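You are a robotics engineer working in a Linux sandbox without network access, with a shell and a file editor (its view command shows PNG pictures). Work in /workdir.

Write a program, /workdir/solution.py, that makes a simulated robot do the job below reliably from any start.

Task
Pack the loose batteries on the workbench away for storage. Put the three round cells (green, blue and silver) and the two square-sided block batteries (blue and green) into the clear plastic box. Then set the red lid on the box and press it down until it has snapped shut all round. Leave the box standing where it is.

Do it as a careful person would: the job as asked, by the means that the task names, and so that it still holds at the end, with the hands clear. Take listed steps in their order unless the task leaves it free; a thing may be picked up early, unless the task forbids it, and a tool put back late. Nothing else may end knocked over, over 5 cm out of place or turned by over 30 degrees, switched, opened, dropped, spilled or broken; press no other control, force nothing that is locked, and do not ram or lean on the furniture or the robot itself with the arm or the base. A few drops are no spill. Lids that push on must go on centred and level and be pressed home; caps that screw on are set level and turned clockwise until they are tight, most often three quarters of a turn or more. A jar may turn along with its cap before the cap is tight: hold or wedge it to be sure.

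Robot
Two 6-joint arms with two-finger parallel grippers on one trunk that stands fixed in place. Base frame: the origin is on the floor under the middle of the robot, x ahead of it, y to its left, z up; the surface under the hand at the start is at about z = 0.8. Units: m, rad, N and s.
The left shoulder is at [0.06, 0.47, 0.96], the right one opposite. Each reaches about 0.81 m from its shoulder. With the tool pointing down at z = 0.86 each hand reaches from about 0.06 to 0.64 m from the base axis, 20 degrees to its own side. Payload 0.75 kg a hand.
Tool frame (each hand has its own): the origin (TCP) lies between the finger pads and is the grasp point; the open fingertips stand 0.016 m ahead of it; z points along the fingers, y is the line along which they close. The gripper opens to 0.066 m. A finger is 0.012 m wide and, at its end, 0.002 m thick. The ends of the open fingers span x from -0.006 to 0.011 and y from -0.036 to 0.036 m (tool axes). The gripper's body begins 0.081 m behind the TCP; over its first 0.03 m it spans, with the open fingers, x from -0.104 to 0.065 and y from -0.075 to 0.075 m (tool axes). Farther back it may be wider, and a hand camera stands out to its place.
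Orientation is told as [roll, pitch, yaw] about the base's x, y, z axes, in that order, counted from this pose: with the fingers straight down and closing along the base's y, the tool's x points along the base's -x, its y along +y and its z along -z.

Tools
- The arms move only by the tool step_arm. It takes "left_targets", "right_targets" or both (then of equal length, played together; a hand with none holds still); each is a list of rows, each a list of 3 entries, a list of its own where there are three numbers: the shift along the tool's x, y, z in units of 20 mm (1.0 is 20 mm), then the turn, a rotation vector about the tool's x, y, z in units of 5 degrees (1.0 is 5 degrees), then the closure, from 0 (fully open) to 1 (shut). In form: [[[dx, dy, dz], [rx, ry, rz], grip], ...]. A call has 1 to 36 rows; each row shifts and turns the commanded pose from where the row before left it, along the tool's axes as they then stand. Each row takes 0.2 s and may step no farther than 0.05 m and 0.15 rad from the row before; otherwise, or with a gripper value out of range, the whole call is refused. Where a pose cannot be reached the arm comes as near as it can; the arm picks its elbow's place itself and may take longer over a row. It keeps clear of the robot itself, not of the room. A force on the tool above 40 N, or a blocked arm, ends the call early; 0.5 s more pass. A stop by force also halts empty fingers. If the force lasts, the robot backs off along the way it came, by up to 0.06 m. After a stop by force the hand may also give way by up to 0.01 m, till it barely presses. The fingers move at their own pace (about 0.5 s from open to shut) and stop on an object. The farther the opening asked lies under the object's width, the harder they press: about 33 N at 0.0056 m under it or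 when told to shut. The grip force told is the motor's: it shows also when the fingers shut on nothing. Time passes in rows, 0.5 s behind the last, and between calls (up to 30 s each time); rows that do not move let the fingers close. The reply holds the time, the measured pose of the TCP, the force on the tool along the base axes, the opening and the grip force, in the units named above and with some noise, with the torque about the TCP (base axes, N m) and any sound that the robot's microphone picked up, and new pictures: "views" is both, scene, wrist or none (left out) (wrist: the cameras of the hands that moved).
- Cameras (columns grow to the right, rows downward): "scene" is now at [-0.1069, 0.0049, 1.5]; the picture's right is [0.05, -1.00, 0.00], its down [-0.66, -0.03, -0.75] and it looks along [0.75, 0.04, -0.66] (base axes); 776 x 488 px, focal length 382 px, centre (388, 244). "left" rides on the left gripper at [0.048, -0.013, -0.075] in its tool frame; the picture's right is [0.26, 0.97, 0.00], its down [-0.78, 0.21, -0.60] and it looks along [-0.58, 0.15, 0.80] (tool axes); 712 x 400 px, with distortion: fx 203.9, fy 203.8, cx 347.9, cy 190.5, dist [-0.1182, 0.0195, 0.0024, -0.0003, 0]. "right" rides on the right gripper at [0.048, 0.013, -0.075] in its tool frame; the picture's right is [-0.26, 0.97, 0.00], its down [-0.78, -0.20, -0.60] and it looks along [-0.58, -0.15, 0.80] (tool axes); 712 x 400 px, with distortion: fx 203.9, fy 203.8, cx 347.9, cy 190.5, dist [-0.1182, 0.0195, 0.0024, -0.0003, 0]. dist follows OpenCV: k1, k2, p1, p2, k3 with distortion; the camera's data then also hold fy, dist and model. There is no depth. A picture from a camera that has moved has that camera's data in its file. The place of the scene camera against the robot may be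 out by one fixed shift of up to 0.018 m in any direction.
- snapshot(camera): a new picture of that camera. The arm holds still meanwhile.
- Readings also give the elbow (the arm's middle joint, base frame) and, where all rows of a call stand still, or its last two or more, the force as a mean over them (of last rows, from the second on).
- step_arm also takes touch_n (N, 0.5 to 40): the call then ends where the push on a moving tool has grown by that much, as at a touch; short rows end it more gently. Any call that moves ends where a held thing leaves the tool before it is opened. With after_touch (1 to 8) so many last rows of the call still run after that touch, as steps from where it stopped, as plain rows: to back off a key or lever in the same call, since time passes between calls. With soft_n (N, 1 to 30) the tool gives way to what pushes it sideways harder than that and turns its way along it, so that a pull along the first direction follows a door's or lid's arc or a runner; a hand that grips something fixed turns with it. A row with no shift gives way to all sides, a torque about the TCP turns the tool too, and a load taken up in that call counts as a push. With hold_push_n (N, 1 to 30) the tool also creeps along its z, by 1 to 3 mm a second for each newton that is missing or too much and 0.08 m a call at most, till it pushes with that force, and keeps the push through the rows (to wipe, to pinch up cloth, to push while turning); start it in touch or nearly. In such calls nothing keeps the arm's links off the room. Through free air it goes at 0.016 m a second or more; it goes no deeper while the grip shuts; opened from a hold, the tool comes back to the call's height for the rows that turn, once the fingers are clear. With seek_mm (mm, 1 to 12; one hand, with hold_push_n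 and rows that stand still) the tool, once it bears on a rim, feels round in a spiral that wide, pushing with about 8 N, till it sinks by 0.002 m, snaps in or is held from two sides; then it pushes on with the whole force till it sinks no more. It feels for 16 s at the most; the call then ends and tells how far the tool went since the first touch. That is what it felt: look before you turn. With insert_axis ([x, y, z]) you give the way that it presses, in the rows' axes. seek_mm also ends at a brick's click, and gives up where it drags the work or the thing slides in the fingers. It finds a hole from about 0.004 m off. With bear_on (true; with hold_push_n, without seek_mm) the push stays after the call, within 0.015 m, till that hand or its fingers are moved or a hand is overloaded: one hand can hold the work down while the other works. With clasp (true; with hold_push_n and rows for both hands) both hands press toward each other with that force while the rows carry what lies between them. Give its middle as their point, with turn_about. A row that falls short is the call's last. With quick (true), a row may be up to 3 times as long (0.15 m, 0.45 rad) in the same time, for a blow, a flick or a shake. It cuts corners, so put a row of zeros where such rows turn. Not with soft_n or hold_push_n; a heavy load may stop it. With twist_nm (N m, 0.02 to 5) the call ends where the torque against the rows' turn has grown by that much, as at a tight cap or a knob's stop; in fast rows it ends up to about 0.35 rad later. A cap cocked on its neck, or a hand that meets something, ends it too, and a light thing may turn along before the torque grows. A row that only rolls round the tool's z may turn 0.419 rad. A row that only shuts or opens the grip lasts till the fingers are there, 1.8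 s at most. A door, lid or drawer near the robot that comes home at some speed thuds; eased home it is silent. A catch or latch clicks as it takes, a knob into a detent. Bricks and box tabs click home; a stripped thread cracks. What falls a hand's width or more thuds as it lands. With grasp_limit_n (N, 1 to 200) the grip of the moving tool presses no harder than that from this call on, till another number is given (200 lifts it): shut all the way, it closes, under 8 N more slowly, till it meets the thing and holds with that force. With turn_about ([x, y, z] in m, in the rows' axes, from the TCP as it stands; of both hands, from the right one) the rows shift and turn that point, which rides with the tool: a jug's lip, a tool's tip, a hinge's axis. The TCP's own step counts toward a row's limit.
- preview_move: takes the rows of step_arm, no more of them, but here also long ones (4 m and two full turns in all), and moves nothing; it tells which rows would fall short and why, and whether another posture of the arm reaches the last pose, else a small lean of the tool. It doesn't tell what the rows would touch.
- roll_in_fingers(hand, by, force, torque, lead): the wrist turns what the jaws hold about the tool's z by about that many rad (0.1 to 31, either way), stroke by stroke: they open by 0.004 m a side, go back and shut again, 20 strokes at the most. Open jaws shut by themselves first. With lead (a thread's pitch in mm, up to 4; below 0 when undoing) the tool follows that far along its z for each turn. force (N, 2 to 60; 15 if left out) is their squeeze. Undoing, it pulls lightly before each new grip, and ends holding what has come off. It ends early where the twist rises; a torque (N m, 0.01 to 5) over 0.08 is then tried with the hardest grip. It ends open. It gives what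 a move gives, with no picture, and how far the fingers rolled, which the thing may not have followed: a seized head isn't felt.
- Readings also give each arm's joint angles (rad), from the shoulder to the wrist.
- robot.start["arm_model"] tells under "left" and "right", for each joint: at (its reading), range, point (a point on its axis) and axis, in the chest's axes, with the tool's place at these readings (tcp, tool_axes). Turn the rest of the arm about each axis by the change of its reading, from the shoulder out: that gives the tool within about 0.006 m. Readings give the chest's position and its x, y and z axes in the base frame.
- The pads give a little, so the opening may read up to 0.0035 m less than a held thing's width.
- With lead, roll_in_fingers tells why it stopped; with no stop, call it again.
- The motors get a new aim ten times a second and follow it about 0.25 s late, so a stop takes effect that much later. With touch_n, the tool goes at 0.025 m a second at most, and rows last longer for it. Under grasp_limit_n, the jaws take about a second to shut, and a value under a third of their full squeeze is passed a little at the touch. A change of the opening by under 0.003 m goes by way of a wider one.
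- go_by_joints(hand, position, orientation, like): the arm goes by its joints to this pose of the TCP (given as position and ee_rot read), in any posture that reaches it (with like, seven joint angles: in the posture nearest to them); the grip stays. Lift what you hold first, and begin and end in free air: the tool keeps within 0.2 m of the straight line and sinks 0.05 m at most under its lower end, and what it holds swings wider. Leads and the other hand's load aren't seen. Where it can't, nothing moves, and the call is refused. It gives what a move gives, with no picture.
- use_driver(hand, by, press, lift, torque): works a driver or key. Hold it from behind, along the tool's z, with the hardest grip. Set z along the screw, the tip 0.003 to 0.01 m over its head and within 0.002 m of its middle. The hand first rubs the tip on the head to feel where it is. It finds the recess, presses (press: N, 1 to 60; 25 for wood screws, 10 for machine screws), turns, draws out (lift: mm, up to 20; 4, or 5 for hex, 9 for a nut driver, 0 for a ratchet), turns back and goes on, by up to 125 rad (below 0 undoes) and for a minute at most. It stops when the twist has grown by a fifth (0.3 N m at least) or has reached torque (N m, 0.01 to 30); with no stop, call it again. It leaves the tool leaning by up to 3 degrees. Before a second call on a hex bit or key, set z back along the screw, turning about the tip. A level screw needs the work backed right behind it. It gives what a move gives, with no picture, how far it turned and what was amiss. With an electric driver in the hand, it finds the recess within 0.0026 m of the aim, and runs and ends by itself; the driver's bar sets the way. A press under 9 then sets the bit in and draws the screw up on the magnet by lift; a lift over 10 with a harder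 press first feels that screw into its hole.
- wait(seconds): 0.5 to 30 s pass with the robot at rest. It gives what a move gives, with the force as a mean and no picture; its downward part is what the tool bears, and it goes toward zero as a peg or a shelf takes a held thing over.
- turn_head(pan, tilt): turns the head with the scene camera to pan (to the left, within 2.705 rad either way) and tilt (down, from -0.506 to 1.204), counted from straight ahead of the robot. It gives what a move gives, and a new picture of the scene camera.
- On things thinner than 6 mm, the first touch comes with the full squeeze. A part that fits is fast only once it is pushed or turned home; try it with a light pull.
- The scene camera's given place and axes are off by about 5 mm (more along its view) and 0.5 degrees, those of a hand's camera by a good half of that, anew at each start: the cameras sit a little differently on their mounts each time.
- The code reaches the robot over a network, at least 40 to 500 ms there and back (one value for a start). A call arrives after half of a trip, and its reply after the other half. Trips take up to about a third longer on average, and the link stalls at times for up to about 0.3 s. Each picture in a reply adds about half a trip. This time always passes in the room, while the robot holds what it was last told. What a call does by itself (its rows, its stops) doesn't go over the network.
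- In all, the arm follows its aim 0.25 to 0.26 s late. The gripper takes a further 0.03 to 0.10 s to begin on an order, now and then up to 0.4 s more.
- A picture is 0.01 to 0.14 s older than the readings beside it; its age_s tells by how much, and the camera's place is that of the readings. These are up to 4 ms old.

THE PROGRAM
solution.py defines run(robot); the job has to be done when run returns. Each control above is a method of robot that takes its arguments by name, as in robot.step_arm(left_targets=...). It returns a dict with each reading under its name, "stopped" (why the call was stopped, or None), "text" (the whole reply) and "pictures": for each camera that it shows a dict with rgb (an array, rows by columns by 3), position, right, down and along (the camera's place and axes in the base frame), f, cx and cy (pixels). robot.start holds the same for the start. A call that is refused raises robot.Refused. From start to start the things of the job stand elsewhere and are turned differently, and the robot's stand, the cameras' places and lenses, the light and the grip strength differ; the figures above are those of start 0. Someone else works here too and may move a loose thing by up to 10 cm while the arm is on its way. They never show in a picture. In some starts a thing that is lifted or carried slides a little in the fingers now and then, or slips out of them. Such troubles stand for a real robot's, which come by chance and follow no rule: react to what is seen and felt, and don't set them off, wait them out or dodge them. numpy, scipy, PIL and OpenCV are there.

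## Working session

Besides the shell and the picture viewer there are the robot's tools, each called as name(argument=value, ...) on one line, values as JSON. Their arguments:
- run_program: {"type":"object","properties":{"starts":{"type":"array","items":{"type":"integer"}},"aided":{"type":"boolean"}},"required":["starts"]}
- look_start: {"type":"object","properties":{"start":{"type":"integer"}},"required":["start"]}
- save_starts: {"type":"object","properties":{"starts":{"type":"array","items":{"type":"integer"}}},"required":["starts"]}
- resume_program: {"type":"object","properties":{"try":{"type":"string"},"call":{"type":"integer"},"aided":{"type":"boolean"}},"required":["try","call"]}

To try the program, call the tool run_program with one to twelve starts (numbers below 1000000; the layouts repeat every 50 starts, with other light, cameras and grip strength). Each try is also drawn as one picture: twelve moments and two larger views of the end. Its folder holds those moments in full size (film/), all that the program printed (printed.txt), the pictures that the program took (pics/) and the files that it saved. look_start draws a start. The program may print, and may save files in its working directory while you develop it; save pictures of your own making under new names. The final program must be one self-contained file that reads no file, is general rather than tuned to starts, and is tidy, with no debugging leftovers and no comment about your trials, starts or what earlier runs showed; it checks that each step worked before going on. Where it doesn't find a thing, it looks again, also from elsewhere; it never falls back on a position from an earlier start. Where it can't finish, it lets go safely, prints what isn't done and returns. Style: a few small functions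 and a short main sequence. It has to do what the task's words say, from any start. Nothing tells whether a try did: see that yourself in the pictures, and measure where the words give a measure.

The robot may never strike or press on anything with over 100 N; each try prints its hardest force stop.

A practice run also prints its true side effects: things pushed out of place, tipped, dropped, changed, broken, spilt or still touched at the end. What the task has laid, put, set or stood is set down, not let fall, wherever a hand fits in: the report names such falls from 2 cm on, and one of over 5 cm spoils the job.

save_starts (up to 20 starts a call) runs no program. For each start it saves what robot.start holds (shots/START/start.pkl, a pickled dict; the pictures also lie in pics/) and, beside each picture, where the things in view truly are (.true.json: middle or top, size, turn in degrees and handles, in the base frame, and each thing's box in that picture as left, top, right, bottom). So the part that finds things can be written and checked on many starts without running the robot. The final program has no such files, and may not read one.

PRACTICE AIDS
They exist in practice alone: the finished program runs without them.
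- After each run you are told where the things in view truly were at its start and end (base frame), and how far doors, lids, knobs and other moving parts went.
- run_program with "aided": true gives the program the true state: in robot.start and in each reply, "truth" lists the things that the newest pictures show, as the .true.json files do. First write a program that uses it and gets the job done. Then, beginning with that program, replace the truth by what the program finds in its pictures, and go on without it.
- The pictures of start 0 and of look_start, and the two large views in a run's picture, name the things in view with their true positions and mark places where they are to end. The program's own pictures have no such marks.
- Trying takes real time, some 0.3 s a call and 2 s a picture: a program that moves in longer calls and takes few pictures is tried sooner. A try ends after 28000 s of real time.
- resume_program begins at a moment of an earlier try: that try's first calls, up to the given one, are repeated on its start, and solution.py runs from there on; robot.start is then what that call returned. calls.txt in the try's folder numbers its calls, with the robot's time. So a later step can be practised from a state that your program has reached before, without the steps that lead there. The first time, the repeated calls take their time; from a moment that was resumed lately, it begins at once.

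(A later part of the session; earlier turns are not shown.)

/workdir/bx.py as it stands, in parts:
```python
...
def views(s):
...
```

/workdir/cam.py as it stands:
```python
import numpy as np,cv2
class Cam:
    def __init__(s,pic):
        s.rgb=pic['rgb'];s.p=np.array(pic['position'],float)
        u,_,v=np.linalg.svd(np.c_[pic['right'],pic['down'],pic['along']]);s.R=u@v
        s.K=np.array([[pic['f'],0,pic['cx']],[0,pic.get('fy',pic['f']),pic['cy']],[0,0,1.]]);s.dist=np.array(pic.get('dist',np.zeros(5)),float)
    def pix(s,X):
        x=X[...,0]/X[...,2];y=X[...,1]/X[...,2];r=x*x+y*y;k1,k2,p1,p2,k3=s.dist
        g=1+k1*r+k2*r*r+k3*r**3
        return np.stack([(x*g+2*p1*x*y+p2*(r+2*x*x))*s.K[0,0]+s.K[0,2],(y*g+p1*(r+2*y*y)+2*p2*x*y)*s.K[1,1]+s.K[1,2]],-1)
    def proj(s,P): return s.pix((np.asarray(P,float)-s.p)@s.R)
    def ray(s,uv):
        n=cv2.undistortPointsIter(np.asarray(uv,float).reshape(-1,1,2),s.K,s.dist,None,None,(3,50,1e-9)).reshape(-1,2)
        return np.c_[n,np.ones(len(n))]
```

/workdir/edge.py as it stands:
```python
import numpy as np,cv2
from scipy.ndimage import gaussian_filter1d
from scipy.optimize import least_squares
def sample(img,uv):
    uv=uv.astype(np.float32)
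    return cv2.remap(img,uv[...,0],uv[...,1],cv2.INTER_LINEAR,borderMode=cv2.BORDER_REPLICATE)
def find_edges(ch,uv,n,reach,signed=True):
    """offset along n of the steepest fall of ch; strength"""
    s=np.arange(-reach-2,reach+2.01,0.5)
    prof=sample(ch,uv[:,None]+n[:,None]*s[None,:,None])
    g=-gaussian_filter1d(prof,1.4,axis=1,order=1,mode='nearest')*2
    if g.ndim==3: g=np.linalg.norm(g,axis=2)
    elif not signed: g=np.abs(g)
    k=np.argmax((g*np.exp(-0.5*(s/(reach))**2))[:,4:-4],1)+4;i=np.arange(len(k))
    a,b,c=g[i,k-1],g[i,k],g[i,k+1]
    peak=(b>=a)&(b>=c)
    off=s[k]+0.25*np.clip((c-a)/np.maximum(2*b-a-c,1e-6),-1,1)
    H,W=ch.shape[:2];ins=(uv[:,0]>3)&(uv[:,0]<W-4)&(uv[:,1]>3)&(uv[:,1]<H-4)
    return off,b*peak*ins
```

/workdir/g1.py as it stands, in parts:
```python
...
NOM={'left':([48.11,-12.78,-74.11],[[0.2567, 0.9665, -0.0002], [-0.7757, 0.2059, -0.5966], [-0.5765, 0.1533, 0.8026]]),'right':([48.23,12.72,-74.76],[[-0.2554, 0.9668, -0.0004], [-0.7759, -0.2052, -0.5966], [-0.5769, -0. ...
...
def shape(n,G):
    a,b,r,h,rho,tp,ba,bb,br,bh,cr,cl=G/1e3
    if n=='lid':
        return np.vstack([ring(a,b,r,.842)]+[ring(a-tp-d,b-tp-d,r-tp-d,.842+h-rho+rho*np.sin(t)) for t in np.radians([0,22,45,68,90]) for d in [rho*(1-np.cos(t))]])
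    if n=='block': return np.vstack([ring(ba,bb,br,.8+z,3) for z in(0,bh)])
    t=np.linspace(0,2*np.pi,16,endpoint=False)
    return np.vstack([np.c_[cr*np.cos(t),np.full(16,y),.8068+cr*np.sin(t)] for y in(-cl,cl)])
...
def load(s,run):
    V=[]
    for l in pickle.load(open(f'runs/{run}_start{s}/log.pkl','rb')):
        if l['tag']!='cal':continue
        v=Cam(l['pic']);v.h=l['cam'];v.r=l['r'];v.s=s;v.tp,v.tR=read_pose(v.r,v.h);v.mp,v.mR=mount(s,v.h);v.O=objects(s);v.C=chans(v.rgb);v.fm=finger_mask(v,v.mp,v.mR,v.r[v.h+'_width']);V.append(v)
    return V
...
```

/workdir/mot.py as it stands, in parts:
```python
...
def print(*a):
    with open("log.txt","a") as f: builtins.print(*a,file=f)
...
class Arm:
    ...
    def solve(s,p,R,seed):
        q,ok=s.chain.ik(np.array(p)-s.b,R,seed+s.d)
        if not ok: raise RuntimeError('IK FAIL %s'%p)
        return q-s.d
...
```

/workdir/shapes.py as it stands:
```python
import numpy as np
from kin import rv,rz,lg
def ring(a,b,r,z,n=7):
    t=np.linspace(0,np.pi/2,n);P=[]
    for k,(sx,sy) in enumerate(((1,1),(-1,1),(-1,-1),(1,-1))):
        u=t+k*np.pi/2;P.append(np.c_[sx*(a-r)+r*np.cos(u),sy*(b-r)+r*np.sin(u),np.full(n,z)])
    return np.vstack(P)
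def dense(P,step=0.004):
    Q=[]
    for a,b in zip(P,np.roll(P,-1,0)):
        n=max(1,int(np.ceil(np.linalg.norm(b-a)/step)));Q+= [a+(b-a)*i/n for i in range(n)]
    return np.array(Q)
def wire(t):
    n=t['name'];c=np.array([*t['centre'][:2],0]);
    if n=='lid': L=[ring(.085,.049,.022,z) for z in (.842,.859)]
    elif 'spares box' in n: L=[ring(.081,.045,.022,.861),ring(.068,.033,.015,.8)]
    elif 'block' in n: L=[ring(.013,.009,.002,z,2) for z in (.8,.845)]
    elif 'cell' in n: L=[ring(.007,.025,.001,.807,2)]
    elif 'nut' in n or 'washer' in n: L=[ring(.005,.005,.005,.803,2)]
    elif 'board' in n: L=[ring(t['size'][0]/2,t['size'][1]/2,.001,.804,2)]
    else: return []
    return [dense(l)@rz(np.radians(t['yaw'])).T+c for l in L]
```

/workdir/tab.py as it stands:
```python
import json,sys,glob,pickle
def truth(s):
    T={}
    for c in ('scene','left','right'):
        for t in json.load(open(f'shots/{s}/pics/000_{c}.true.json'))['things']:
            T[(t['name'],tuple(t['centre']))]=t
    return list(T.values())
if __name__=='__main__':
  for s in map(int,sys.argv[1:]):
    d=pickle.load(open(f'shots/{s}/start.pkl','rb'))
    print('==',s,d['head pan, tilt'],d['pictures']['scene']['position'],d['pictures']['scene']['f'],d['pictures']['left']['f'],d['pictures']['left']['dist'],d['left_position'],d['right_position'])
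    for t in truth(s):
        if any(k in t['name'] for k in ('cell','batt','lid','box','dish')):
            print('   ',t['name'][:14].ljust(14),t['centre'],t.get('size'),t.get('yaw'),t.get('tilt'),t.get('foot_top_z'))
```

View /workdir/v/a.png

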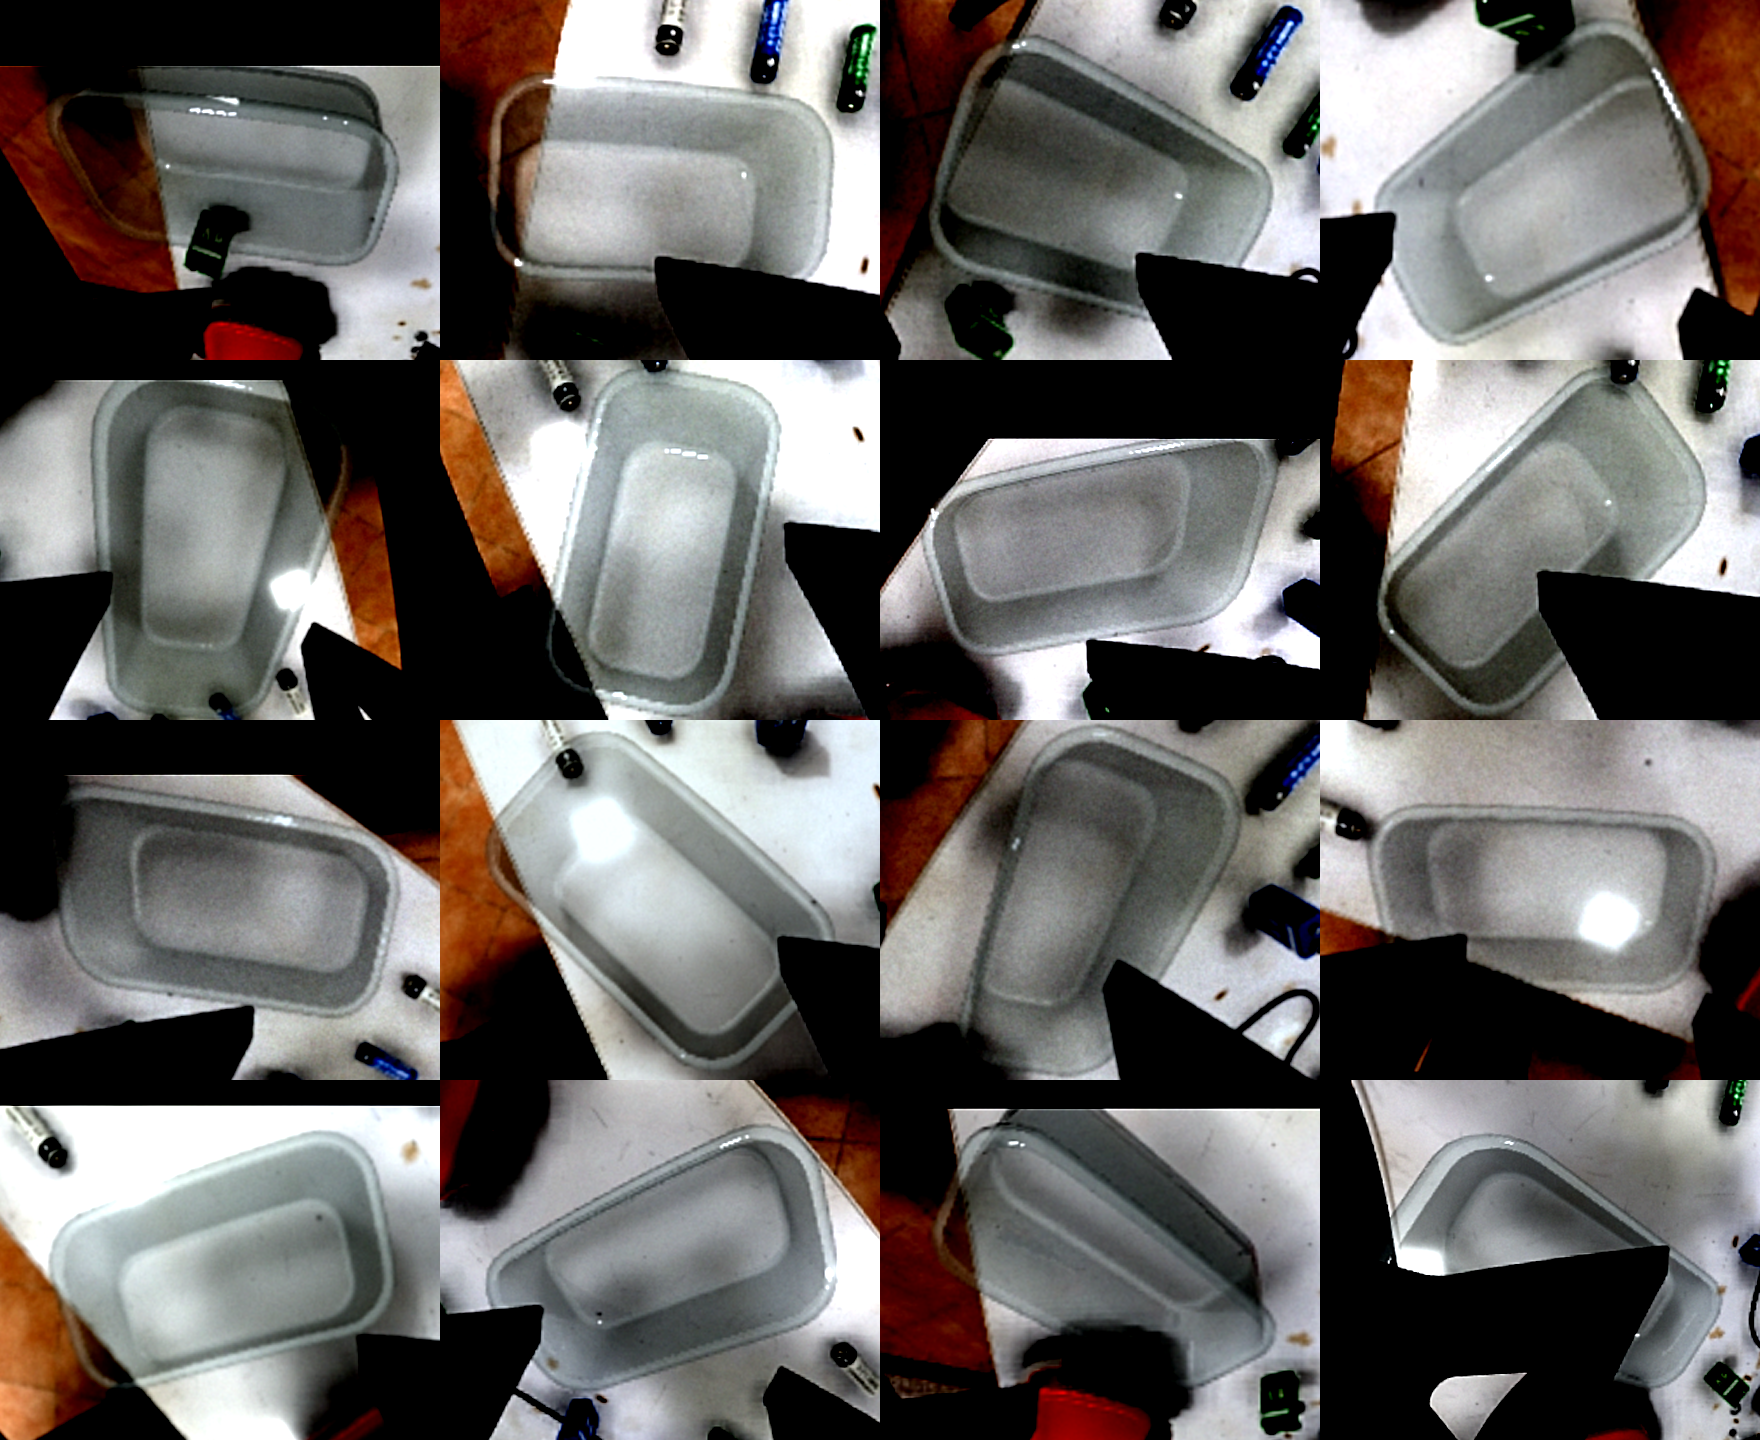

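View /workdir/start0/pics/000_scene.png

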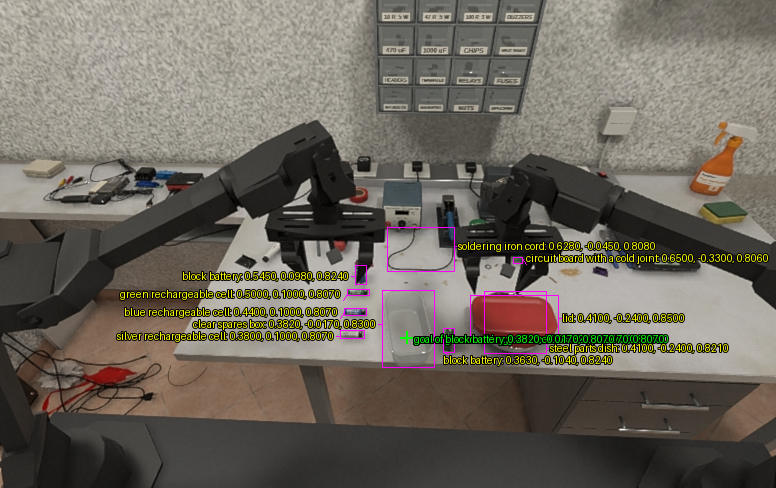

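```bash
cd /workdir && cat x_tol.py && python3 - <<'E'
from tab import *
import numpy as np
for s in range(20):
    T=truth(s);f=lambda k:[t for t in T if k in t['name']]
    b=f('spares')[0];l=[t for t in T if t['name']=='lid'][0]
    print(s,'box',b['centre'][:2],b['yaw'],'lid',l['centre'][:2],l['yaw'],'blk',[(t['centre'][:2],t['yaw']) for t in f('block')],'cells',[(t['centre'][:2],t['yaw']) for t in f('cell')][:1])
E
```

```text
import sys
sys.path.insert(0,'/workdir')
from mot import *
import mot
def run(robot):
    G=Rig(robot);a=G.arms['right'];l=G.arms['left'];side=-1
    a.jump(*a.pose());G.snap('scene')
    def rel(tag):
        b,t=G.T['clear spares box'],G.T['lid'];y=D(b['yaw'])+np.pi
        print('##',tag,(rz(-y)@np.subtract(t['centre'],b['centre'])*1e3).round(1),t['yaw']-b['yaw'],t['tilt'],t['foot_top_z'],'box',b['centre'],b['yaw'],b['tilt'],G.r['right_width'])
    for dx,dy,dw in((0,3,0),(0,-3,0),(3,0,0),(-3,0,0),(6,0,0),(0,0,3),(0,0,-3),(0,6,0),(0,-6,0),(-6,0,0)):
        bx=G.T['clear spares box'];psi=D(bx['yaw']);c=np.array(bx['centre'])+rz(psi+np.pi)@[dx/1e3,dy/1e3,0]
        p,R=a.pose();az=np.arctan2(R[1,2],R[0,2])
        lp,lR=lidpose(G.T['lid'],az);hp,hR=lR.T@(p-lp),lR.T@R
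        R2=rz(psi+D(dw))@rv([0,-D(3),0])
        for z in(0.89,0.878,0.866):
            a.line(np.r_[c[:2],z]+R2@hp,R2@hR,step=0.004,learn=z>0.87)
            if z==0.878: a.settle();G.snap('left');rel('hover %s'%((dx,dy,dw),))
        G.snap('left');rel('  down')
        a.grip(1-0.024/0.066)
        p,R=a.pose();a.line(p-R[:,2]*0.025,step=0.004);G.snap('left');rel('  free')
        t=G.T['lid'];az=D(t['yaw']+180-35);e=rim_point(t['centre'],D(t['yaw']),az)+[0,0,t['centre'][2]-.0085]
        R=aim(az,D(90-15),D(90*side));up=R[:,1]*np.sign(R[2,1])
        p=e+up*0.009+R[:,2]*(0.006-0.015)-R[:,0]*0.0035
        a.line(p-R[:,2]*0.025,R,g=1-0.036/0.066);a.settle(2);a.line(p,step=0.006);a.settle(1.5,3)
        a.grip(1,grasp_limit_n=8,hold=8);a.line(p+[0,0,0.035],aim(az,D(90-10),D(90*side)),step=0.005);a.grip(1,grasp_limit_n=200,hold=3);G.snap('left');rel('  again')
        if G.r['right_width']<0.008: return
0 box [0.382, -0.017] -171.0 lid [0.41, -0.24] -90.0 blk [([0.545, 0.098], -146.0), ([0.363, -0.104], 168.0)] cells [([0.5, 0.1], 0.0)]
1 box [0.291, 0.062] 54.0 lid [0.31, -0.14] -90.0 blk [([0.449, 0.159], 173.0), ([0.413, -0.002], -159.0)] cells [([0.4, 0.2], 0.0)]
2 box [0.391, 0.015] -68.0 lid [0.41, -0.19] -90.0 blk [([0.503, 0.096], -17.0), ([0.522, -0.025], -8.0)] cells [([0.5, 0.15], 0.0)]
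3 box [0.28, 0.025] 4.0 lid [0.31, -0.14] -90.0 blk [([0.37, 0.131], -96.0), ([0.419, 0.018], -156.0)] cells [([0.4, 0.2], 0.0)]
4 box [0.411, 0.044] 154.0 lid [0.41, -0.14] -90.0 blk [([0.561, 0.082], -128.0), ([0.554, -0.061], -131.0)] cells [([0.5, 0.2], 0.0)]
5 box [0.317, 0.013] -82.0 lid [0.36, -0.19] -90.0 blk [([0.444, 0.0], -56.0), ([0.418, -0.057], -175.0)] cells [([0.45, 0.15], 0.0)]
6 box [0.37, 0.012] -81.0 lid [0.41, -0.19] -90.0 blk [([0.453, 0.0], -102.0), ([0.557, -0.126], -27.0)] cells [([0.5, 0.15], 0.0)]
7 box [0.326, -0.036] 117.0 lid [0.36, -0.24] -90.0 blk [([0.467, 0.006], 14.0), ([0.434, -0.065], -11.0)] cells [([0.45, 0.1], 0.0)]
8 box [0.39, -0.05] -90.0 lid [0.41, -0.24] -90.0 blk [([0.49, -0.032], 47.0), ([0.527, -0.235], -71.0)] cells [([0.5, 0.1], 0.0)]
9 box [0.318, -0.051] -89.0 lid [0.36, -0.24] -90.0 blk [([0.48, -0.056], 115.0), ([0.467, -0.101], 95.0)] cells [([0.45, 0.1], 0.0)]
10 box [0.335, -0.028] 7.0 lid [0.36, -0.19] -90.0 blk [([0.465, 0.066], -55.0), ([0.498, -0.162], 70.0)] cells [([0.45, 0.15], 0.0)]
11 box [0.322, 0.068] 90.0 lid [0.31, -0.14] -90.0 blk [([0.461, 0.194], -19.0), ([0.437, 0.024], -83.0)] cells [([0.4, 0.2], 0.0)]
12 box [0.39, 0.0] -90.0 lid [0.41, -0.19] -90.0 blk [([0.531, 0.031], 138.0), ([0.473, 0.032], 92.0)] cells [([0.5, 0.15], 0.0)]
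13 box [0.327, -0.036] 109.0 lid [0.36, -0.24] -90.0 blk [([0.51, 0.066], 113.0), ([0.494, -0.23], 77.0)] cells [([0.45, 0.1], 0.0)]
14 box [0.343, 0.093] 171.0 lid [0.36, -0.14] -90.0 blk [([0.514, 0.069], 172.0), ([0.467, 0.108], -146.0)] cells [([0.45, 0.2], 0.0)]
15 box [0.337, 0.098] -10.0 lid [0.36, -0.14] -90.0 blk [([0.507, -0.013], -78.0), ([0.433, -0.022], -178.0)] cells [([0.45, 0.2], 0.0)]
16 box [0.339, -0.036] -175.0 lid [0.36, -0.19] -90.0 blk [([0.395, 0.066], 24.0), ([0.49, -0.119], 59.0)] cells [([0.45, 0.15], 0.0)]
17 box [0.386, -0.037] 147.0 lid [0.41, -0.24] -90.0 blk [([0.549, -0.026], -44.0), ([0.51, -0.159], 100.0)] cells [([0.5, 0.1], 0.0)]
18 box [0.287, 0.042] -2.0 lid [0.31, -0.14] -90.0 blk [([0.46, 0.021], -26.0), ([0.463, -0.042], 139.0)] cells [([0.4, 0.2], 0.0)]
19 box [0.385, -0.002] 35.0 lid [0.41, -0.19] -90.0 blk [([0.549, 0.163], -166.0), ([0.536, -0.005], 169.0)] cells [([0.5, 0.15], 0.0)]
```

```bash
cd /workdir && cat > bx2.py <<'E'
from bx import *
VV={s:views(s) for s in (0,1,2,4)}
g=np.stack(np.meshgrid(np.arange(-.095,.095,.00025),np.arange(-.06,.06,.00025)),-1)
ims=[]
for z in(.061,.057,.002):
    A=0;W=0
    for s in VV:
        for v in VV[s][:12]:
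            P=np.concatenate([g,np.full(g.shape[:2]+(1,),z)],-1)@v.bR.T+v.bc;u=v.proj(P)
            im=sample(v.C['rgb'][...,0].copy(),u);w=cv2.erode(((im>115)&(im<215)&(sample(v.fm.astype(np.float32),u)==0)).astype(np.float32),np.ones((13,13)))
            lo=cv2.GaussianBlur(im*w,(0,0),30)/(cv2.GaussianBlur(w,(0,0),30)+1e-6)
            A=A+(im-lo)*w;W=W+w
    im=np.clip(A/(W+1e-6)*8+128,0,255).astype(np.uint8);im=cv2.cvtColor(im,cv2.COLOR_GRAY2BGR)
    for x in range(-90,91,10):
        for y in range(-50,51,10): cv2.circle(im,(380+4*x,240+4*y),1,(0,0,255),-1)
    ims.append(im)
cv2.imwrite('v/b.png',np.vstack(ims))
print({s:len(v) for s,v in VV.items()})
E
python3 bx2.py
```

```text
{0: 28, 1: 32, 2: 30, 4: 45}
```

View /workdir/v/b.png

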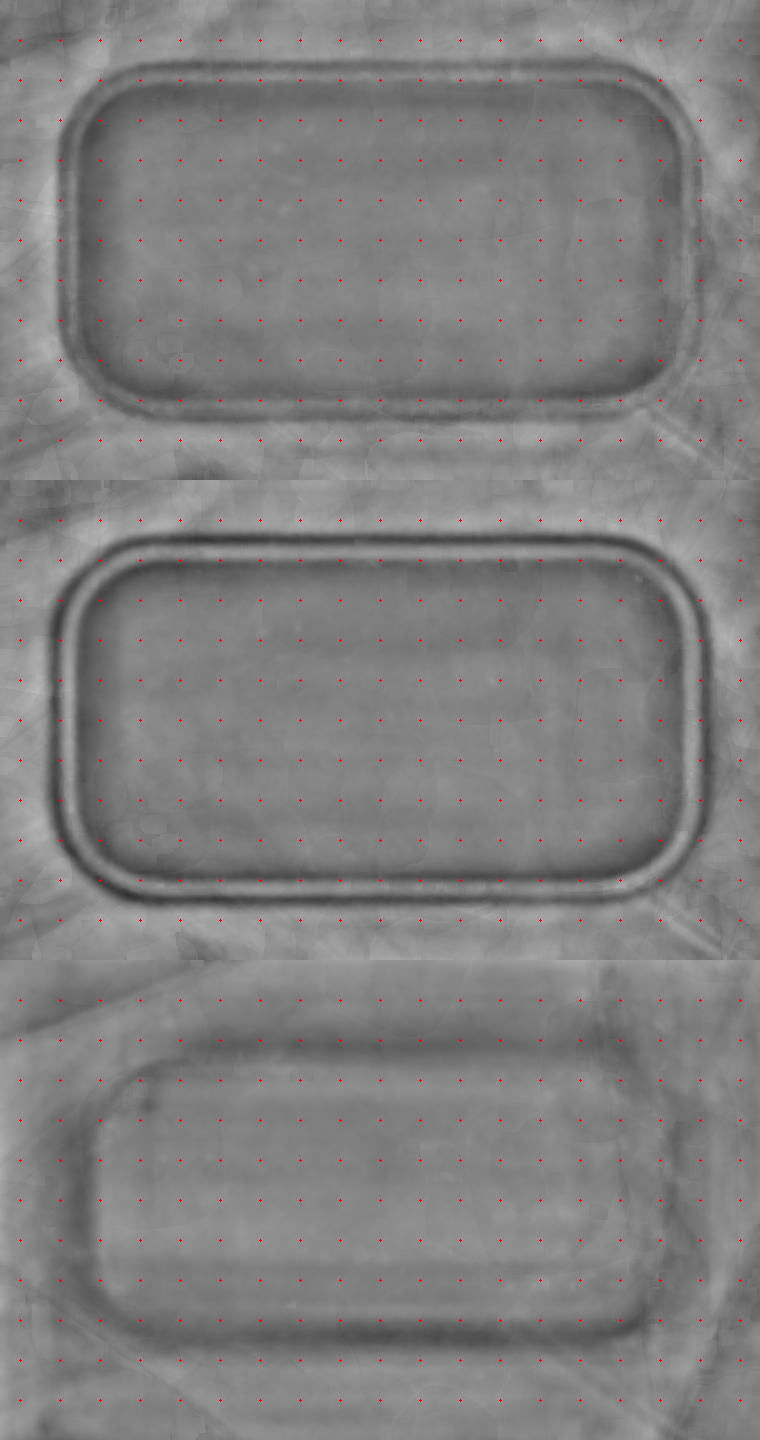

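```bash
cd /workdir && cat > bx3.py <<'E'
from bx import *
VV=[v for s in (0,1,2,4) for v in views(s)]
def outline(a,b,r):
    P=[];N=[];t=(np.arange(8)+.5)/8*np.pi/2
    for k,(sx,sy) in enumerate(((1,1),(-1,1),(-1,-1),(1,-1))):
        n=np.c_[np.cos(t+k*np.pi/2),np.sin(t+k*np.pi/2)];P.append([sx*(a-r),sy*(b-r)]+r*n);N.append(n)
    for s in(1,-1):
        x=np.linspace(-.95,.95,24)*(a-r);P.append(np.c_[x,x*0+s*b]);N.append(np.c_[x*0,x*0+s])
        y=np.linspace(-.9,.9,8)*(b-r);P.append(np.c_[y*0+s*a,y]);N.append(np.c_[y*0+s,y*0])
    return np.vstack(P),np.vstack(N)
def pr(v,G,d):
    P,N=outline(*G[:3]);R=v.bR@rz(np.radians(d[2]));c=v.bc+np.r_[d[:2],0]/1e3
    N=np.c_[N,N[:,0]*0]@R.T;P=np.c_[P,np.full(len(P),G[3])]/1e3@R.T+c
    sl=((P-v.p)*N).sum(1)/(v.p[2]-P[:,2]);v.sl=sl
    P[:,2]+=G[4]/1e3*np.sign(sl)
    u=v.proj(P);t=v.proj(P+np.cross([0,0,1],N)*1e-4)-u;t/=np.linalg.norm(t,axis=1)[:,None];n=np.c_[t[:,1],-t[:,0]];n*=np.sign((n*(v.proj(P+N*1e-4)-u)).sum(1))[:,None]
    return u,n
def lin(v,G,d,reach,sg):
    u,n=pr(v,G,d);ch=v.ch*sg;off,st=find_edges(ch,u,n,reach)
    ok=(st>1.2)&(st<25)&(sample(v.lo,u[None])[0]>100)&(sample(v.fm,u[None])[0]==0)
    w=ok/(1+(off/.6)**2)/.36;x=np.r_[G,d];v.o=(v.sl.copy(),off,ok,st)
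    J=np.array([((pr(v,(x+e*1e-3)[:5],(x+e*1e-3)[5:])[0]-u)*n).sum(1)/1e-3 for e in np.eye(8)]).T
    return J.T@(J*w[:,None]),J.T@(w*off)
for v in VV: v.ch=v.C['rgb'].mean(2);v.lo=cv2.erode(v.C['rgb'].min(2),np.ones((7,7)))
for name,G,sg in(('outer',[82,46,27,57,0],-1),('band',[79.5,43.5,24,57,0],1),('inner',[76,40,21,57,0],-1),('floor',[71,35,18,2,0],1)):
    G=np.array(G,float);Dl={s:np.zeros(3) for s in(0,1,2,4)}
    for it in range(8):
        H=np.eye(17)*1.;g=np.zeros(17)
        for v in VV:
            h,gg=lin(v,G,Dl[v.s],2 if name!='floor' or it>3 else 4,sg);k=5+3*list(Dl).index(v.s);ix=np.r_[0:5,k:k+3];H[np.ix_(ix,ix)]+=h;g[ix]+=gg
        x=np.linalg.solve(H,g);G+=x[:5]
        for i,s in enumerate(Dl): Dl[s]+=x[5+3*i:8+3*i]
    sl,off,ok,st=map(np.concatenate,zip(*[v.o for v in VV]))
    print(name,G,Dl,ok.mean(),np.median(np.abs(off[ok])),np.percentile(st[ok],[10,50,90]))
    for a,b in zip([-3,-1,-.6,-.3,-.1,.1,.3,.6,1],[-1,-.6,-.3,-.1,.1,.3,.6,1,3]):
        m=(sl>a)&(sl<b);print('   ',a,m.sum(),ok[m].mean().round(2),np.percentile(off[m&ok],[25,50,75]),np.median(st[m&ok]).round(1))
    E=[]
    for v in VV:
        d=Dl[v.s].copy()
        for it in range(4): h,g=lin(v,G,d,2,sg);d+=np.linalg.solve(h[5:,5:]+np.eye(3)*.1,g[5:])
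        E.append(d-Dl[v.s])
    print('  per view',np.percentile(np.abs(E),[50,90],axis=0))
E
python3 bx3.py
```

```text
outer [81.5391 45.5515 27.0296 57.0278  2.6147] {0: array([-0.0891, -0.2154,  0.3215]), 1: array([ 0.1094, -0.1918, -0.0355]), 2: array([ 0.0752, -0.2323, -0.5135]), 4: array([ 0.0558, -0.2731,  0.4285])} 0.44513888888888886 0.3502863049507141 [ 2.2965  6.9627 11.5087]
    -3 120 0.36 [0.1541 0.4369 0.9058] 1.8
    -1 1066 0.34 [-0.3365  0.0214  0.4575] 2.0
    -0.6 1457 0.44 [-0.4257 -0.0193  0.4499] 3.5
    -0.3 1132 0.54 [-0.214   0.1085  0.4786] 8.2
    -0.1 1280 0.51 [-0.3142  0.0884  0.4477] 5.6
    0.1 1134 0.51 [-0.1366  0.0879  0.4015] 6.6
    0.3 1953 0.47 [-0.397  -0.0587  0.2198] 7.6
    0.6 2435 0.42 [-0.3429 -0.0197  0.2146] 8.0
    1 2383 0.39 [-0.126   0.0978  0.437 ] 8.5
  per view [[0.2181 0.3467 0.1792]
 [0.6448 1.0258 0.5899]]
band [79.7094 43.6945 24.9474 57.2946 -0.1221] {0: array([-0.3096, -0.0722,  0.313 ]), 1: array([-0.007 , -0.2262, -0.0649]), 2: array([-0.0864,  0.0075, -0.5482]), 4: array([ 0.0257, -0.1945,  0.3837])} 0.4337962962962963 0.3599400296807289 [1.8389 4.0538 8.2176]
    -3 157 0.62 [-0.2133  0.0562  0.329 ] 6.2
    -1 1065 0.57 [-0.3745 -0.0498  0.1603] 6.7
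    -0.6 1505 0.51 [-0.2417  0.0499  0.4344] 6.9
    -0.3 1064 0.42 [-0.3502  0.0278  0.3755] 6.2
    -0.1 1339 0.49 [-0.4687 -0.1097  0.1886] 3.7
    0.1 1164 0.47 [-0.4147 -0.0966  0.177 ] 3.7
    0.3 1870 0.42 [-0.2859  0.0144  0.3942] 3.3
    0.6 2438 0.35 [-0.2025  0.1241  0.4966] 3.1
    1 2358 0.36 [-0.5521 -0.189   0.119 ] 2.8
  per view [[0.2898 0.3166 0.1932]
 [0.8204 0.8372 0.5813]]
inner [76.521  40.6048 22.2897 55.9847 -1.1321] {0: array([ 0.1716, -0.1308,  0.1583]), 1: array([ 0.1426, -0.1111, -0.0828]), 2: array([ 0.0292, -0.2684, -0.4925]), 4: array([ 0.1102, -0.2047,  0.377 ])} 0.38348765432098764 0.39286090061068535 [ 1.7758  4.3874 10.1618]
    -3 196 0.11 [-2.1215 -1.6697 -1.4529] 5.3
    -1 1035 0.07 [-1.012  -0.5688  0.0438] 3.4
    -0.6 1525 0.18 [-0.0987  0.3777  0.6906] 4.3
    -0.3 1152 0.32 [-0.3769 -0.0035  0.5147] 5.8
    -0.1 1372 0.57 [-0.5409 -0.2247 -0.0292] 8.6
    0.1 1204 0.58 [-0.1431  0.1087  0.4285] 8.2
    0.3 1876 0.46 [-0.0625  0.2199  0.5359] 4.6
    0.6 2393 0.47 [-0.3656 -0.0139  0.355 ] 2.8
    1 2207 0.34 [-0.5901 -0.3434  0.0265] 2.2
  per view [[0.2738 0.3457 0.2032]
 [0.7526 1.038  0.8513]]
floor [69.9748 33.9997 20.467   9.333  -2.3738] {0: array([-0.0571, -0.0909,  0.3147]), 1: array([-0.1274, -0.251 , -0.1098]), 2: array([-0.1452, -0.115 , -0.4859]), 4: array([ 0.1359, -0.2013,  0.2787])} 0.5128858024691358 0.36159105598926544 [2.0599 4.2748 7.2874]
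    -3 77 0.47 [-0.4517  0.1611  0.6973] 1.6
    -1 821 0.24 [0.0681 0.5022 0.8718] 1.7
    -0.6 1660 0.47 [-0.6276 -0.2266  0.1569] 4.8
    -0.3 1422 0.43 [-0.9494 -0.4807 -0.0659] 6.1
    -0.1 1738 0.57 [-0.3401 -0.0303  0.2135] 5.6
    0.1 1374 0.51 [-0.0867  0.1473  0.4569] 5.6
    0.3 2393 0.58 [-0.1747  0.0185  0.2317] 4.5
    0.6 2408 0.56 [-0.3677 -0.0376  0.2064] 3.3
    1 1067 0.56 [-0.4685 -0.0608  0.247 ] 2.5
  per view [[0.356  0.3676 0.2939]
 [0.8454 1.0157 0.812 ]]
```

```bash
mkdir -p /workdir/src && cd /workdir && cat > src/1_base.py <<'E'
"""Pack five loose batteries into the clear box and snap its red lid on.

Things are found by fitting their known outlines to the edges in pictures. The same fit first
calibrates the arms, whose readings are several degrees off. Poses are 4x4 matrices in the base
frame; most helpers also take stacks of them.
"""
import itertools

import cv2
import numpy as np
from numpy.linalg import inv, norm
from scipy.ndimage import gaussian_filter1d
from scipy.spatial.transform import Rotation

MM, DEG = 0.001, np.pi / 180
X, Y, Z = np.eye(3)
TABLE = 0.8


class Trouble(Exception):
    """A step did not work."""


# ---------------------------------------------------------------- geometry

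def pose(at=(0, 0, 0), turn=(0, 0, 0)):
    """Pose from a position and a rotation vector."""
    at, turn = np.broadcast_arrays(np.asarray(at, float), np.asarray(turn, float))
    T = np.zeros(at.shape[:-1] + (4, 4))
    T[..., :3, :3] = Rotation.from_rotvec(turn.reshape(-1, 3).copy()).as_matrix().reshape(at.shape + (3,))
    T[..., :3, 3] = at
    T[..., 3, 3] = 1
    return T


def spin(axis, angle):
    return pose(turn=np.multiply.outer(angle, axis))


def carried(T, points):
    return points @ np.swapaxes(T[..., :3, :3], -1, -2) + T[..., None, :3, 3]


def nudged(T, change):
    """T shifted by change[:3] and turned about its own origin by change[3:], in base axes."""
    return pose(T[:3, 3] + change[..., :3], change[..., 3:]) @ pose(-T[:3, 3]) @ T


def gap(A, B):
    """The change that nudges A into B."""
    turn = Rotation.from_matrix(B[..., :3, :3] @ A[:3, :3].T).as_rotvec()
    return np.concatenate([B[..., :3, 3] - A[:3, 3], turn], -1)


def unit(v):
    return v / (norm(v, axis=-1, keepdims=True) + 1e-15)


def grid(*axes):
    return np.array(list(itertools.product(*axes)), float)


def ring(a, b, r, z, n=7):
    """Corners of a rounded rectangle with half sizes a, b, anticlockwise."""
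    quarter = np.repeat(np.arange(4), n)
    angle = (quarter + np.tile(np.linspace(0, 1, n), 4)) * np.pi / 2
    side = np.array([[1, 1], [-1, 1], [-1, -1], [1, -1]])[quarter]
    return np.c_[side * [a - r, b - r] + r * np.c_[np.cos(angle), np.sin(angle)], np.full(4 * n, z)]


def along(corners, step, gauge=None):
    """Points and directions along a polyline, evenly spaced on it or on its image `gauge`."""
    lengths = norm(np.diff(corners if gauge is None else gauge, axis=0), axis=1)
    ends = np.cumsum(lengths)
    count = max(1, round(ends[-1] / step))
    marks = (np.arange(count) + 0.5) * ends[-1] / count
    k = np.searchsorted(ends, marks)
    sides = np.diff(corners, axis=0)[k]
    return corners[k + 1] - sides * ((ends[k] - marks) / lengths[k])[:, None], unit(sides)


def closed(corners):
    return np.vstack([corners, corners[:1]])


# ---------------------------------------------------------------- the robot's build

ELBOW, FOREARM, WRIST_TO_TCP = np.array([0.05955, 0, 0.3]), 0.3, 0.1997
LIMITS = np.array([[-3, -1.75, 0.1, -3, -1.79, -3], [3, 1.17, 3.05, 3, 2.15, 3]])
OPEN, TIP = 0.066, np.array([3.5, 0, 15]) * MM
DOWN = spin(Y, np.pi)


def forward(q):
    """Pose of the tool from the shoulder."""
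    waist, shoulder, elbow, forearm, wrist, roll = np.moveaxis(q, -1, 0)
    return (spin(Z, waist) @ spin(Y, shoulder) @ pose(ELBOW) @ spin(Y, elbow) @ pose(Z * FOREARM)
            @ spin(Z, forearm) @ spin(Y, wrist) @ spin(Z, roll) @ pose(Z * WRIST_TO_TCP))


def backward(T, bend):
    """Joint angles for a pose from the shoulder, with the wrist bent to the side `bend` (1 or -1)."""
    wrist = T[..., :3, 3] - WRIST_TO_TCP * T[..., :3, 2]
    upper, span = norm(ELBOW), np.clip(norm(wrist, axis=-1), 0.01, norm(ELBOW) + FOREARM - 1e-6)
    waist = np.arctan2(wrist[..., 1], wrist[..., 0])
    slope = np.arctan2(norm(wrist[..., :2], axis=-1), wrist[..., 2])
    excess = (upper ** 2 - FOREARM ** 2) / span
    shoulder = slope - np.arccos((span + excess) / (2 * upper)) - np.arctan2(ELBOW[0], ELBOW[2])
    pitch = slope + np.arccos((span - excess) / (2 * FOREARM))
    M = spin(Y, -pitch) @ spin(Z, -waist) @ T
    return np.stack([waist, shoulder, pitch - shoulder,
                     np.arctan2(bend * M[..., 1, 2], bend * M[..., 0, 2]),
                     bend * np.arccos(np.clip(M[..., 2, 2], -1, 1)),
                     np.arctan2(bend * M[..., 2, 1], -bend * M[..., 2, 0])], -1)


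E
cat > t1.py <<'E'
exec(open('src/1_base.py').read())
import pickle
np.set_printoptions(precision=3,suppress=True,linewidth=200)
for run in ('005_start0','005_start1','005_start2','011_start0','012_start2'):
  L=pickle.load(open(f'runs/{run}/log.pkl','rb'))
  for h,sg in(('left',np.array([-1,1,1,-1,1,-1])),('right',1)):
    E=[];Q=[]
    for l in L:
        r=l['r']
        if h+'_position' not in r: continue
        q=np.array(r[h+'_joint angles'])[[0,1,3,4,5,6]]*sg
        T=pose(r[h+'_position'],Rotation.from_euler('xyz',r[h+'_ee_rot']).as_rotvec())@DOWN;S=pose([.06,.47 if h=='left' else -.47,.96])
        E.append(gap(S@forward(q),T)*1e3);Q.append((backward(inv(S)@T,np.sign(q[4]))-q)*1e3)
    print(run,h,np.mean(E,0),np.std(E,0),np.std(Q,0))
from g1 import NOM
for h in NOM: print(h,Rotation.from_matrix(np.array(NOM[h][1]).T).as_rotvec().round(4).tolist())
E
python3 t1.py; python3 g1.py 2>&1 | grep -v -e left -e right
```

```text
005_start0 left [ 0.036 -0.089 -0.027 -0.075 -0.734  0.773] [0.245 0.208 0.322 0.977 1.179 0.928] [0.668 1.027 1.236 1.059 1.3   1.105]
005_start0 right [-0.009  0.043 -0.128 -0.133 -0.25  -0.225] [0.197 0.239 0.288 0.768 0.991 1.218] [0.707 0.698 1.078 0.816 1.111 0.884]
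005_start1 left [ 0.011 -0.063 -0.033 -0.106 -0.534  0.56 ] [0.229 0.206 0.273 0.83  1.217 0.906] [0.746 0.77  0.87  0.858 1.037 0.859]
005_start1 right [ 0.042  0.088 -0.029 -0.066 -0.265 -0.499] [0.232 0.221 0.241 0.825 1.173 1.059] [0.85  0.77  0.861 0.813 0.999 0.891]
005_start2 left [ 0.036  0.096  0.017 -0.031 -0.676  1.017] [0.239 0.273 0.284 0.864 1.384 1.039] [0.86  0.821 0.826 0.906 1.094 1.114]
005_start2 right [-0.06  -0.102 -0.13  -0.208  0.133 -0.776] [0.22  0.224 0.269 0.85  0.892 1.02 ] [0.667 0.693 0.823 0.764 0.945 1.142]
011_start0 left [-0.162 -0.075 -0.206 -0.651  0.574  0.716] [0.16  0.121 0.267 0.486 0.772 1.187] [1.025 0.469 0.514 2.897 1.175 1.882]
011_start0 right [ 0.127  0.025 -0.13  -0.386  0.64  -1.079] [0.319 0.202 0.278 0.786 0.91  0.777] [0.768 0.891 0.708 0.869 1.07  0.814]
012_start2 left [ 0.12  -0.091  0.028 -0.737  0.061  0.783] [0.196 0.241 0.361 1.193 0.911 1.064] [0.522 0.651 0.718 2.636 1.333 2.295]
012_start2 right [ 0.12   0.101  0.253  1.403 -0.83  -0.742] [0.23  0.326 0.498 0.94  0.858 1.24 ] [0.613 0.563 1.487 1.567 1.468 1.803]
left [-0.5439, -0.418, 1.2636]
right [-0.4486, -0.5818, 1.7588]
0 [84.49 48.49 29.17 15.99  3.14 -0.24 12.91  8.36  2.46 43.69  6.82 24.58] 0.11820731312036514
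1 [84.38 48.39 29.13 15.47  2.16 -0.37 12.66  8.3   1.95 43.63  6.78 24.78] 0.11488799005746841
2 [84.26 48.28 29.08 16.02  2.45 -0.27 12.76  8.26  2.31 43.66  6.68 24.84] 0.11861961893737316
4 [84.34 48.29 29.01 15.76  2.2  -0.25 12.71  8.21  2.25 43.66  6.7  24.55] 0.11713485419750214
```

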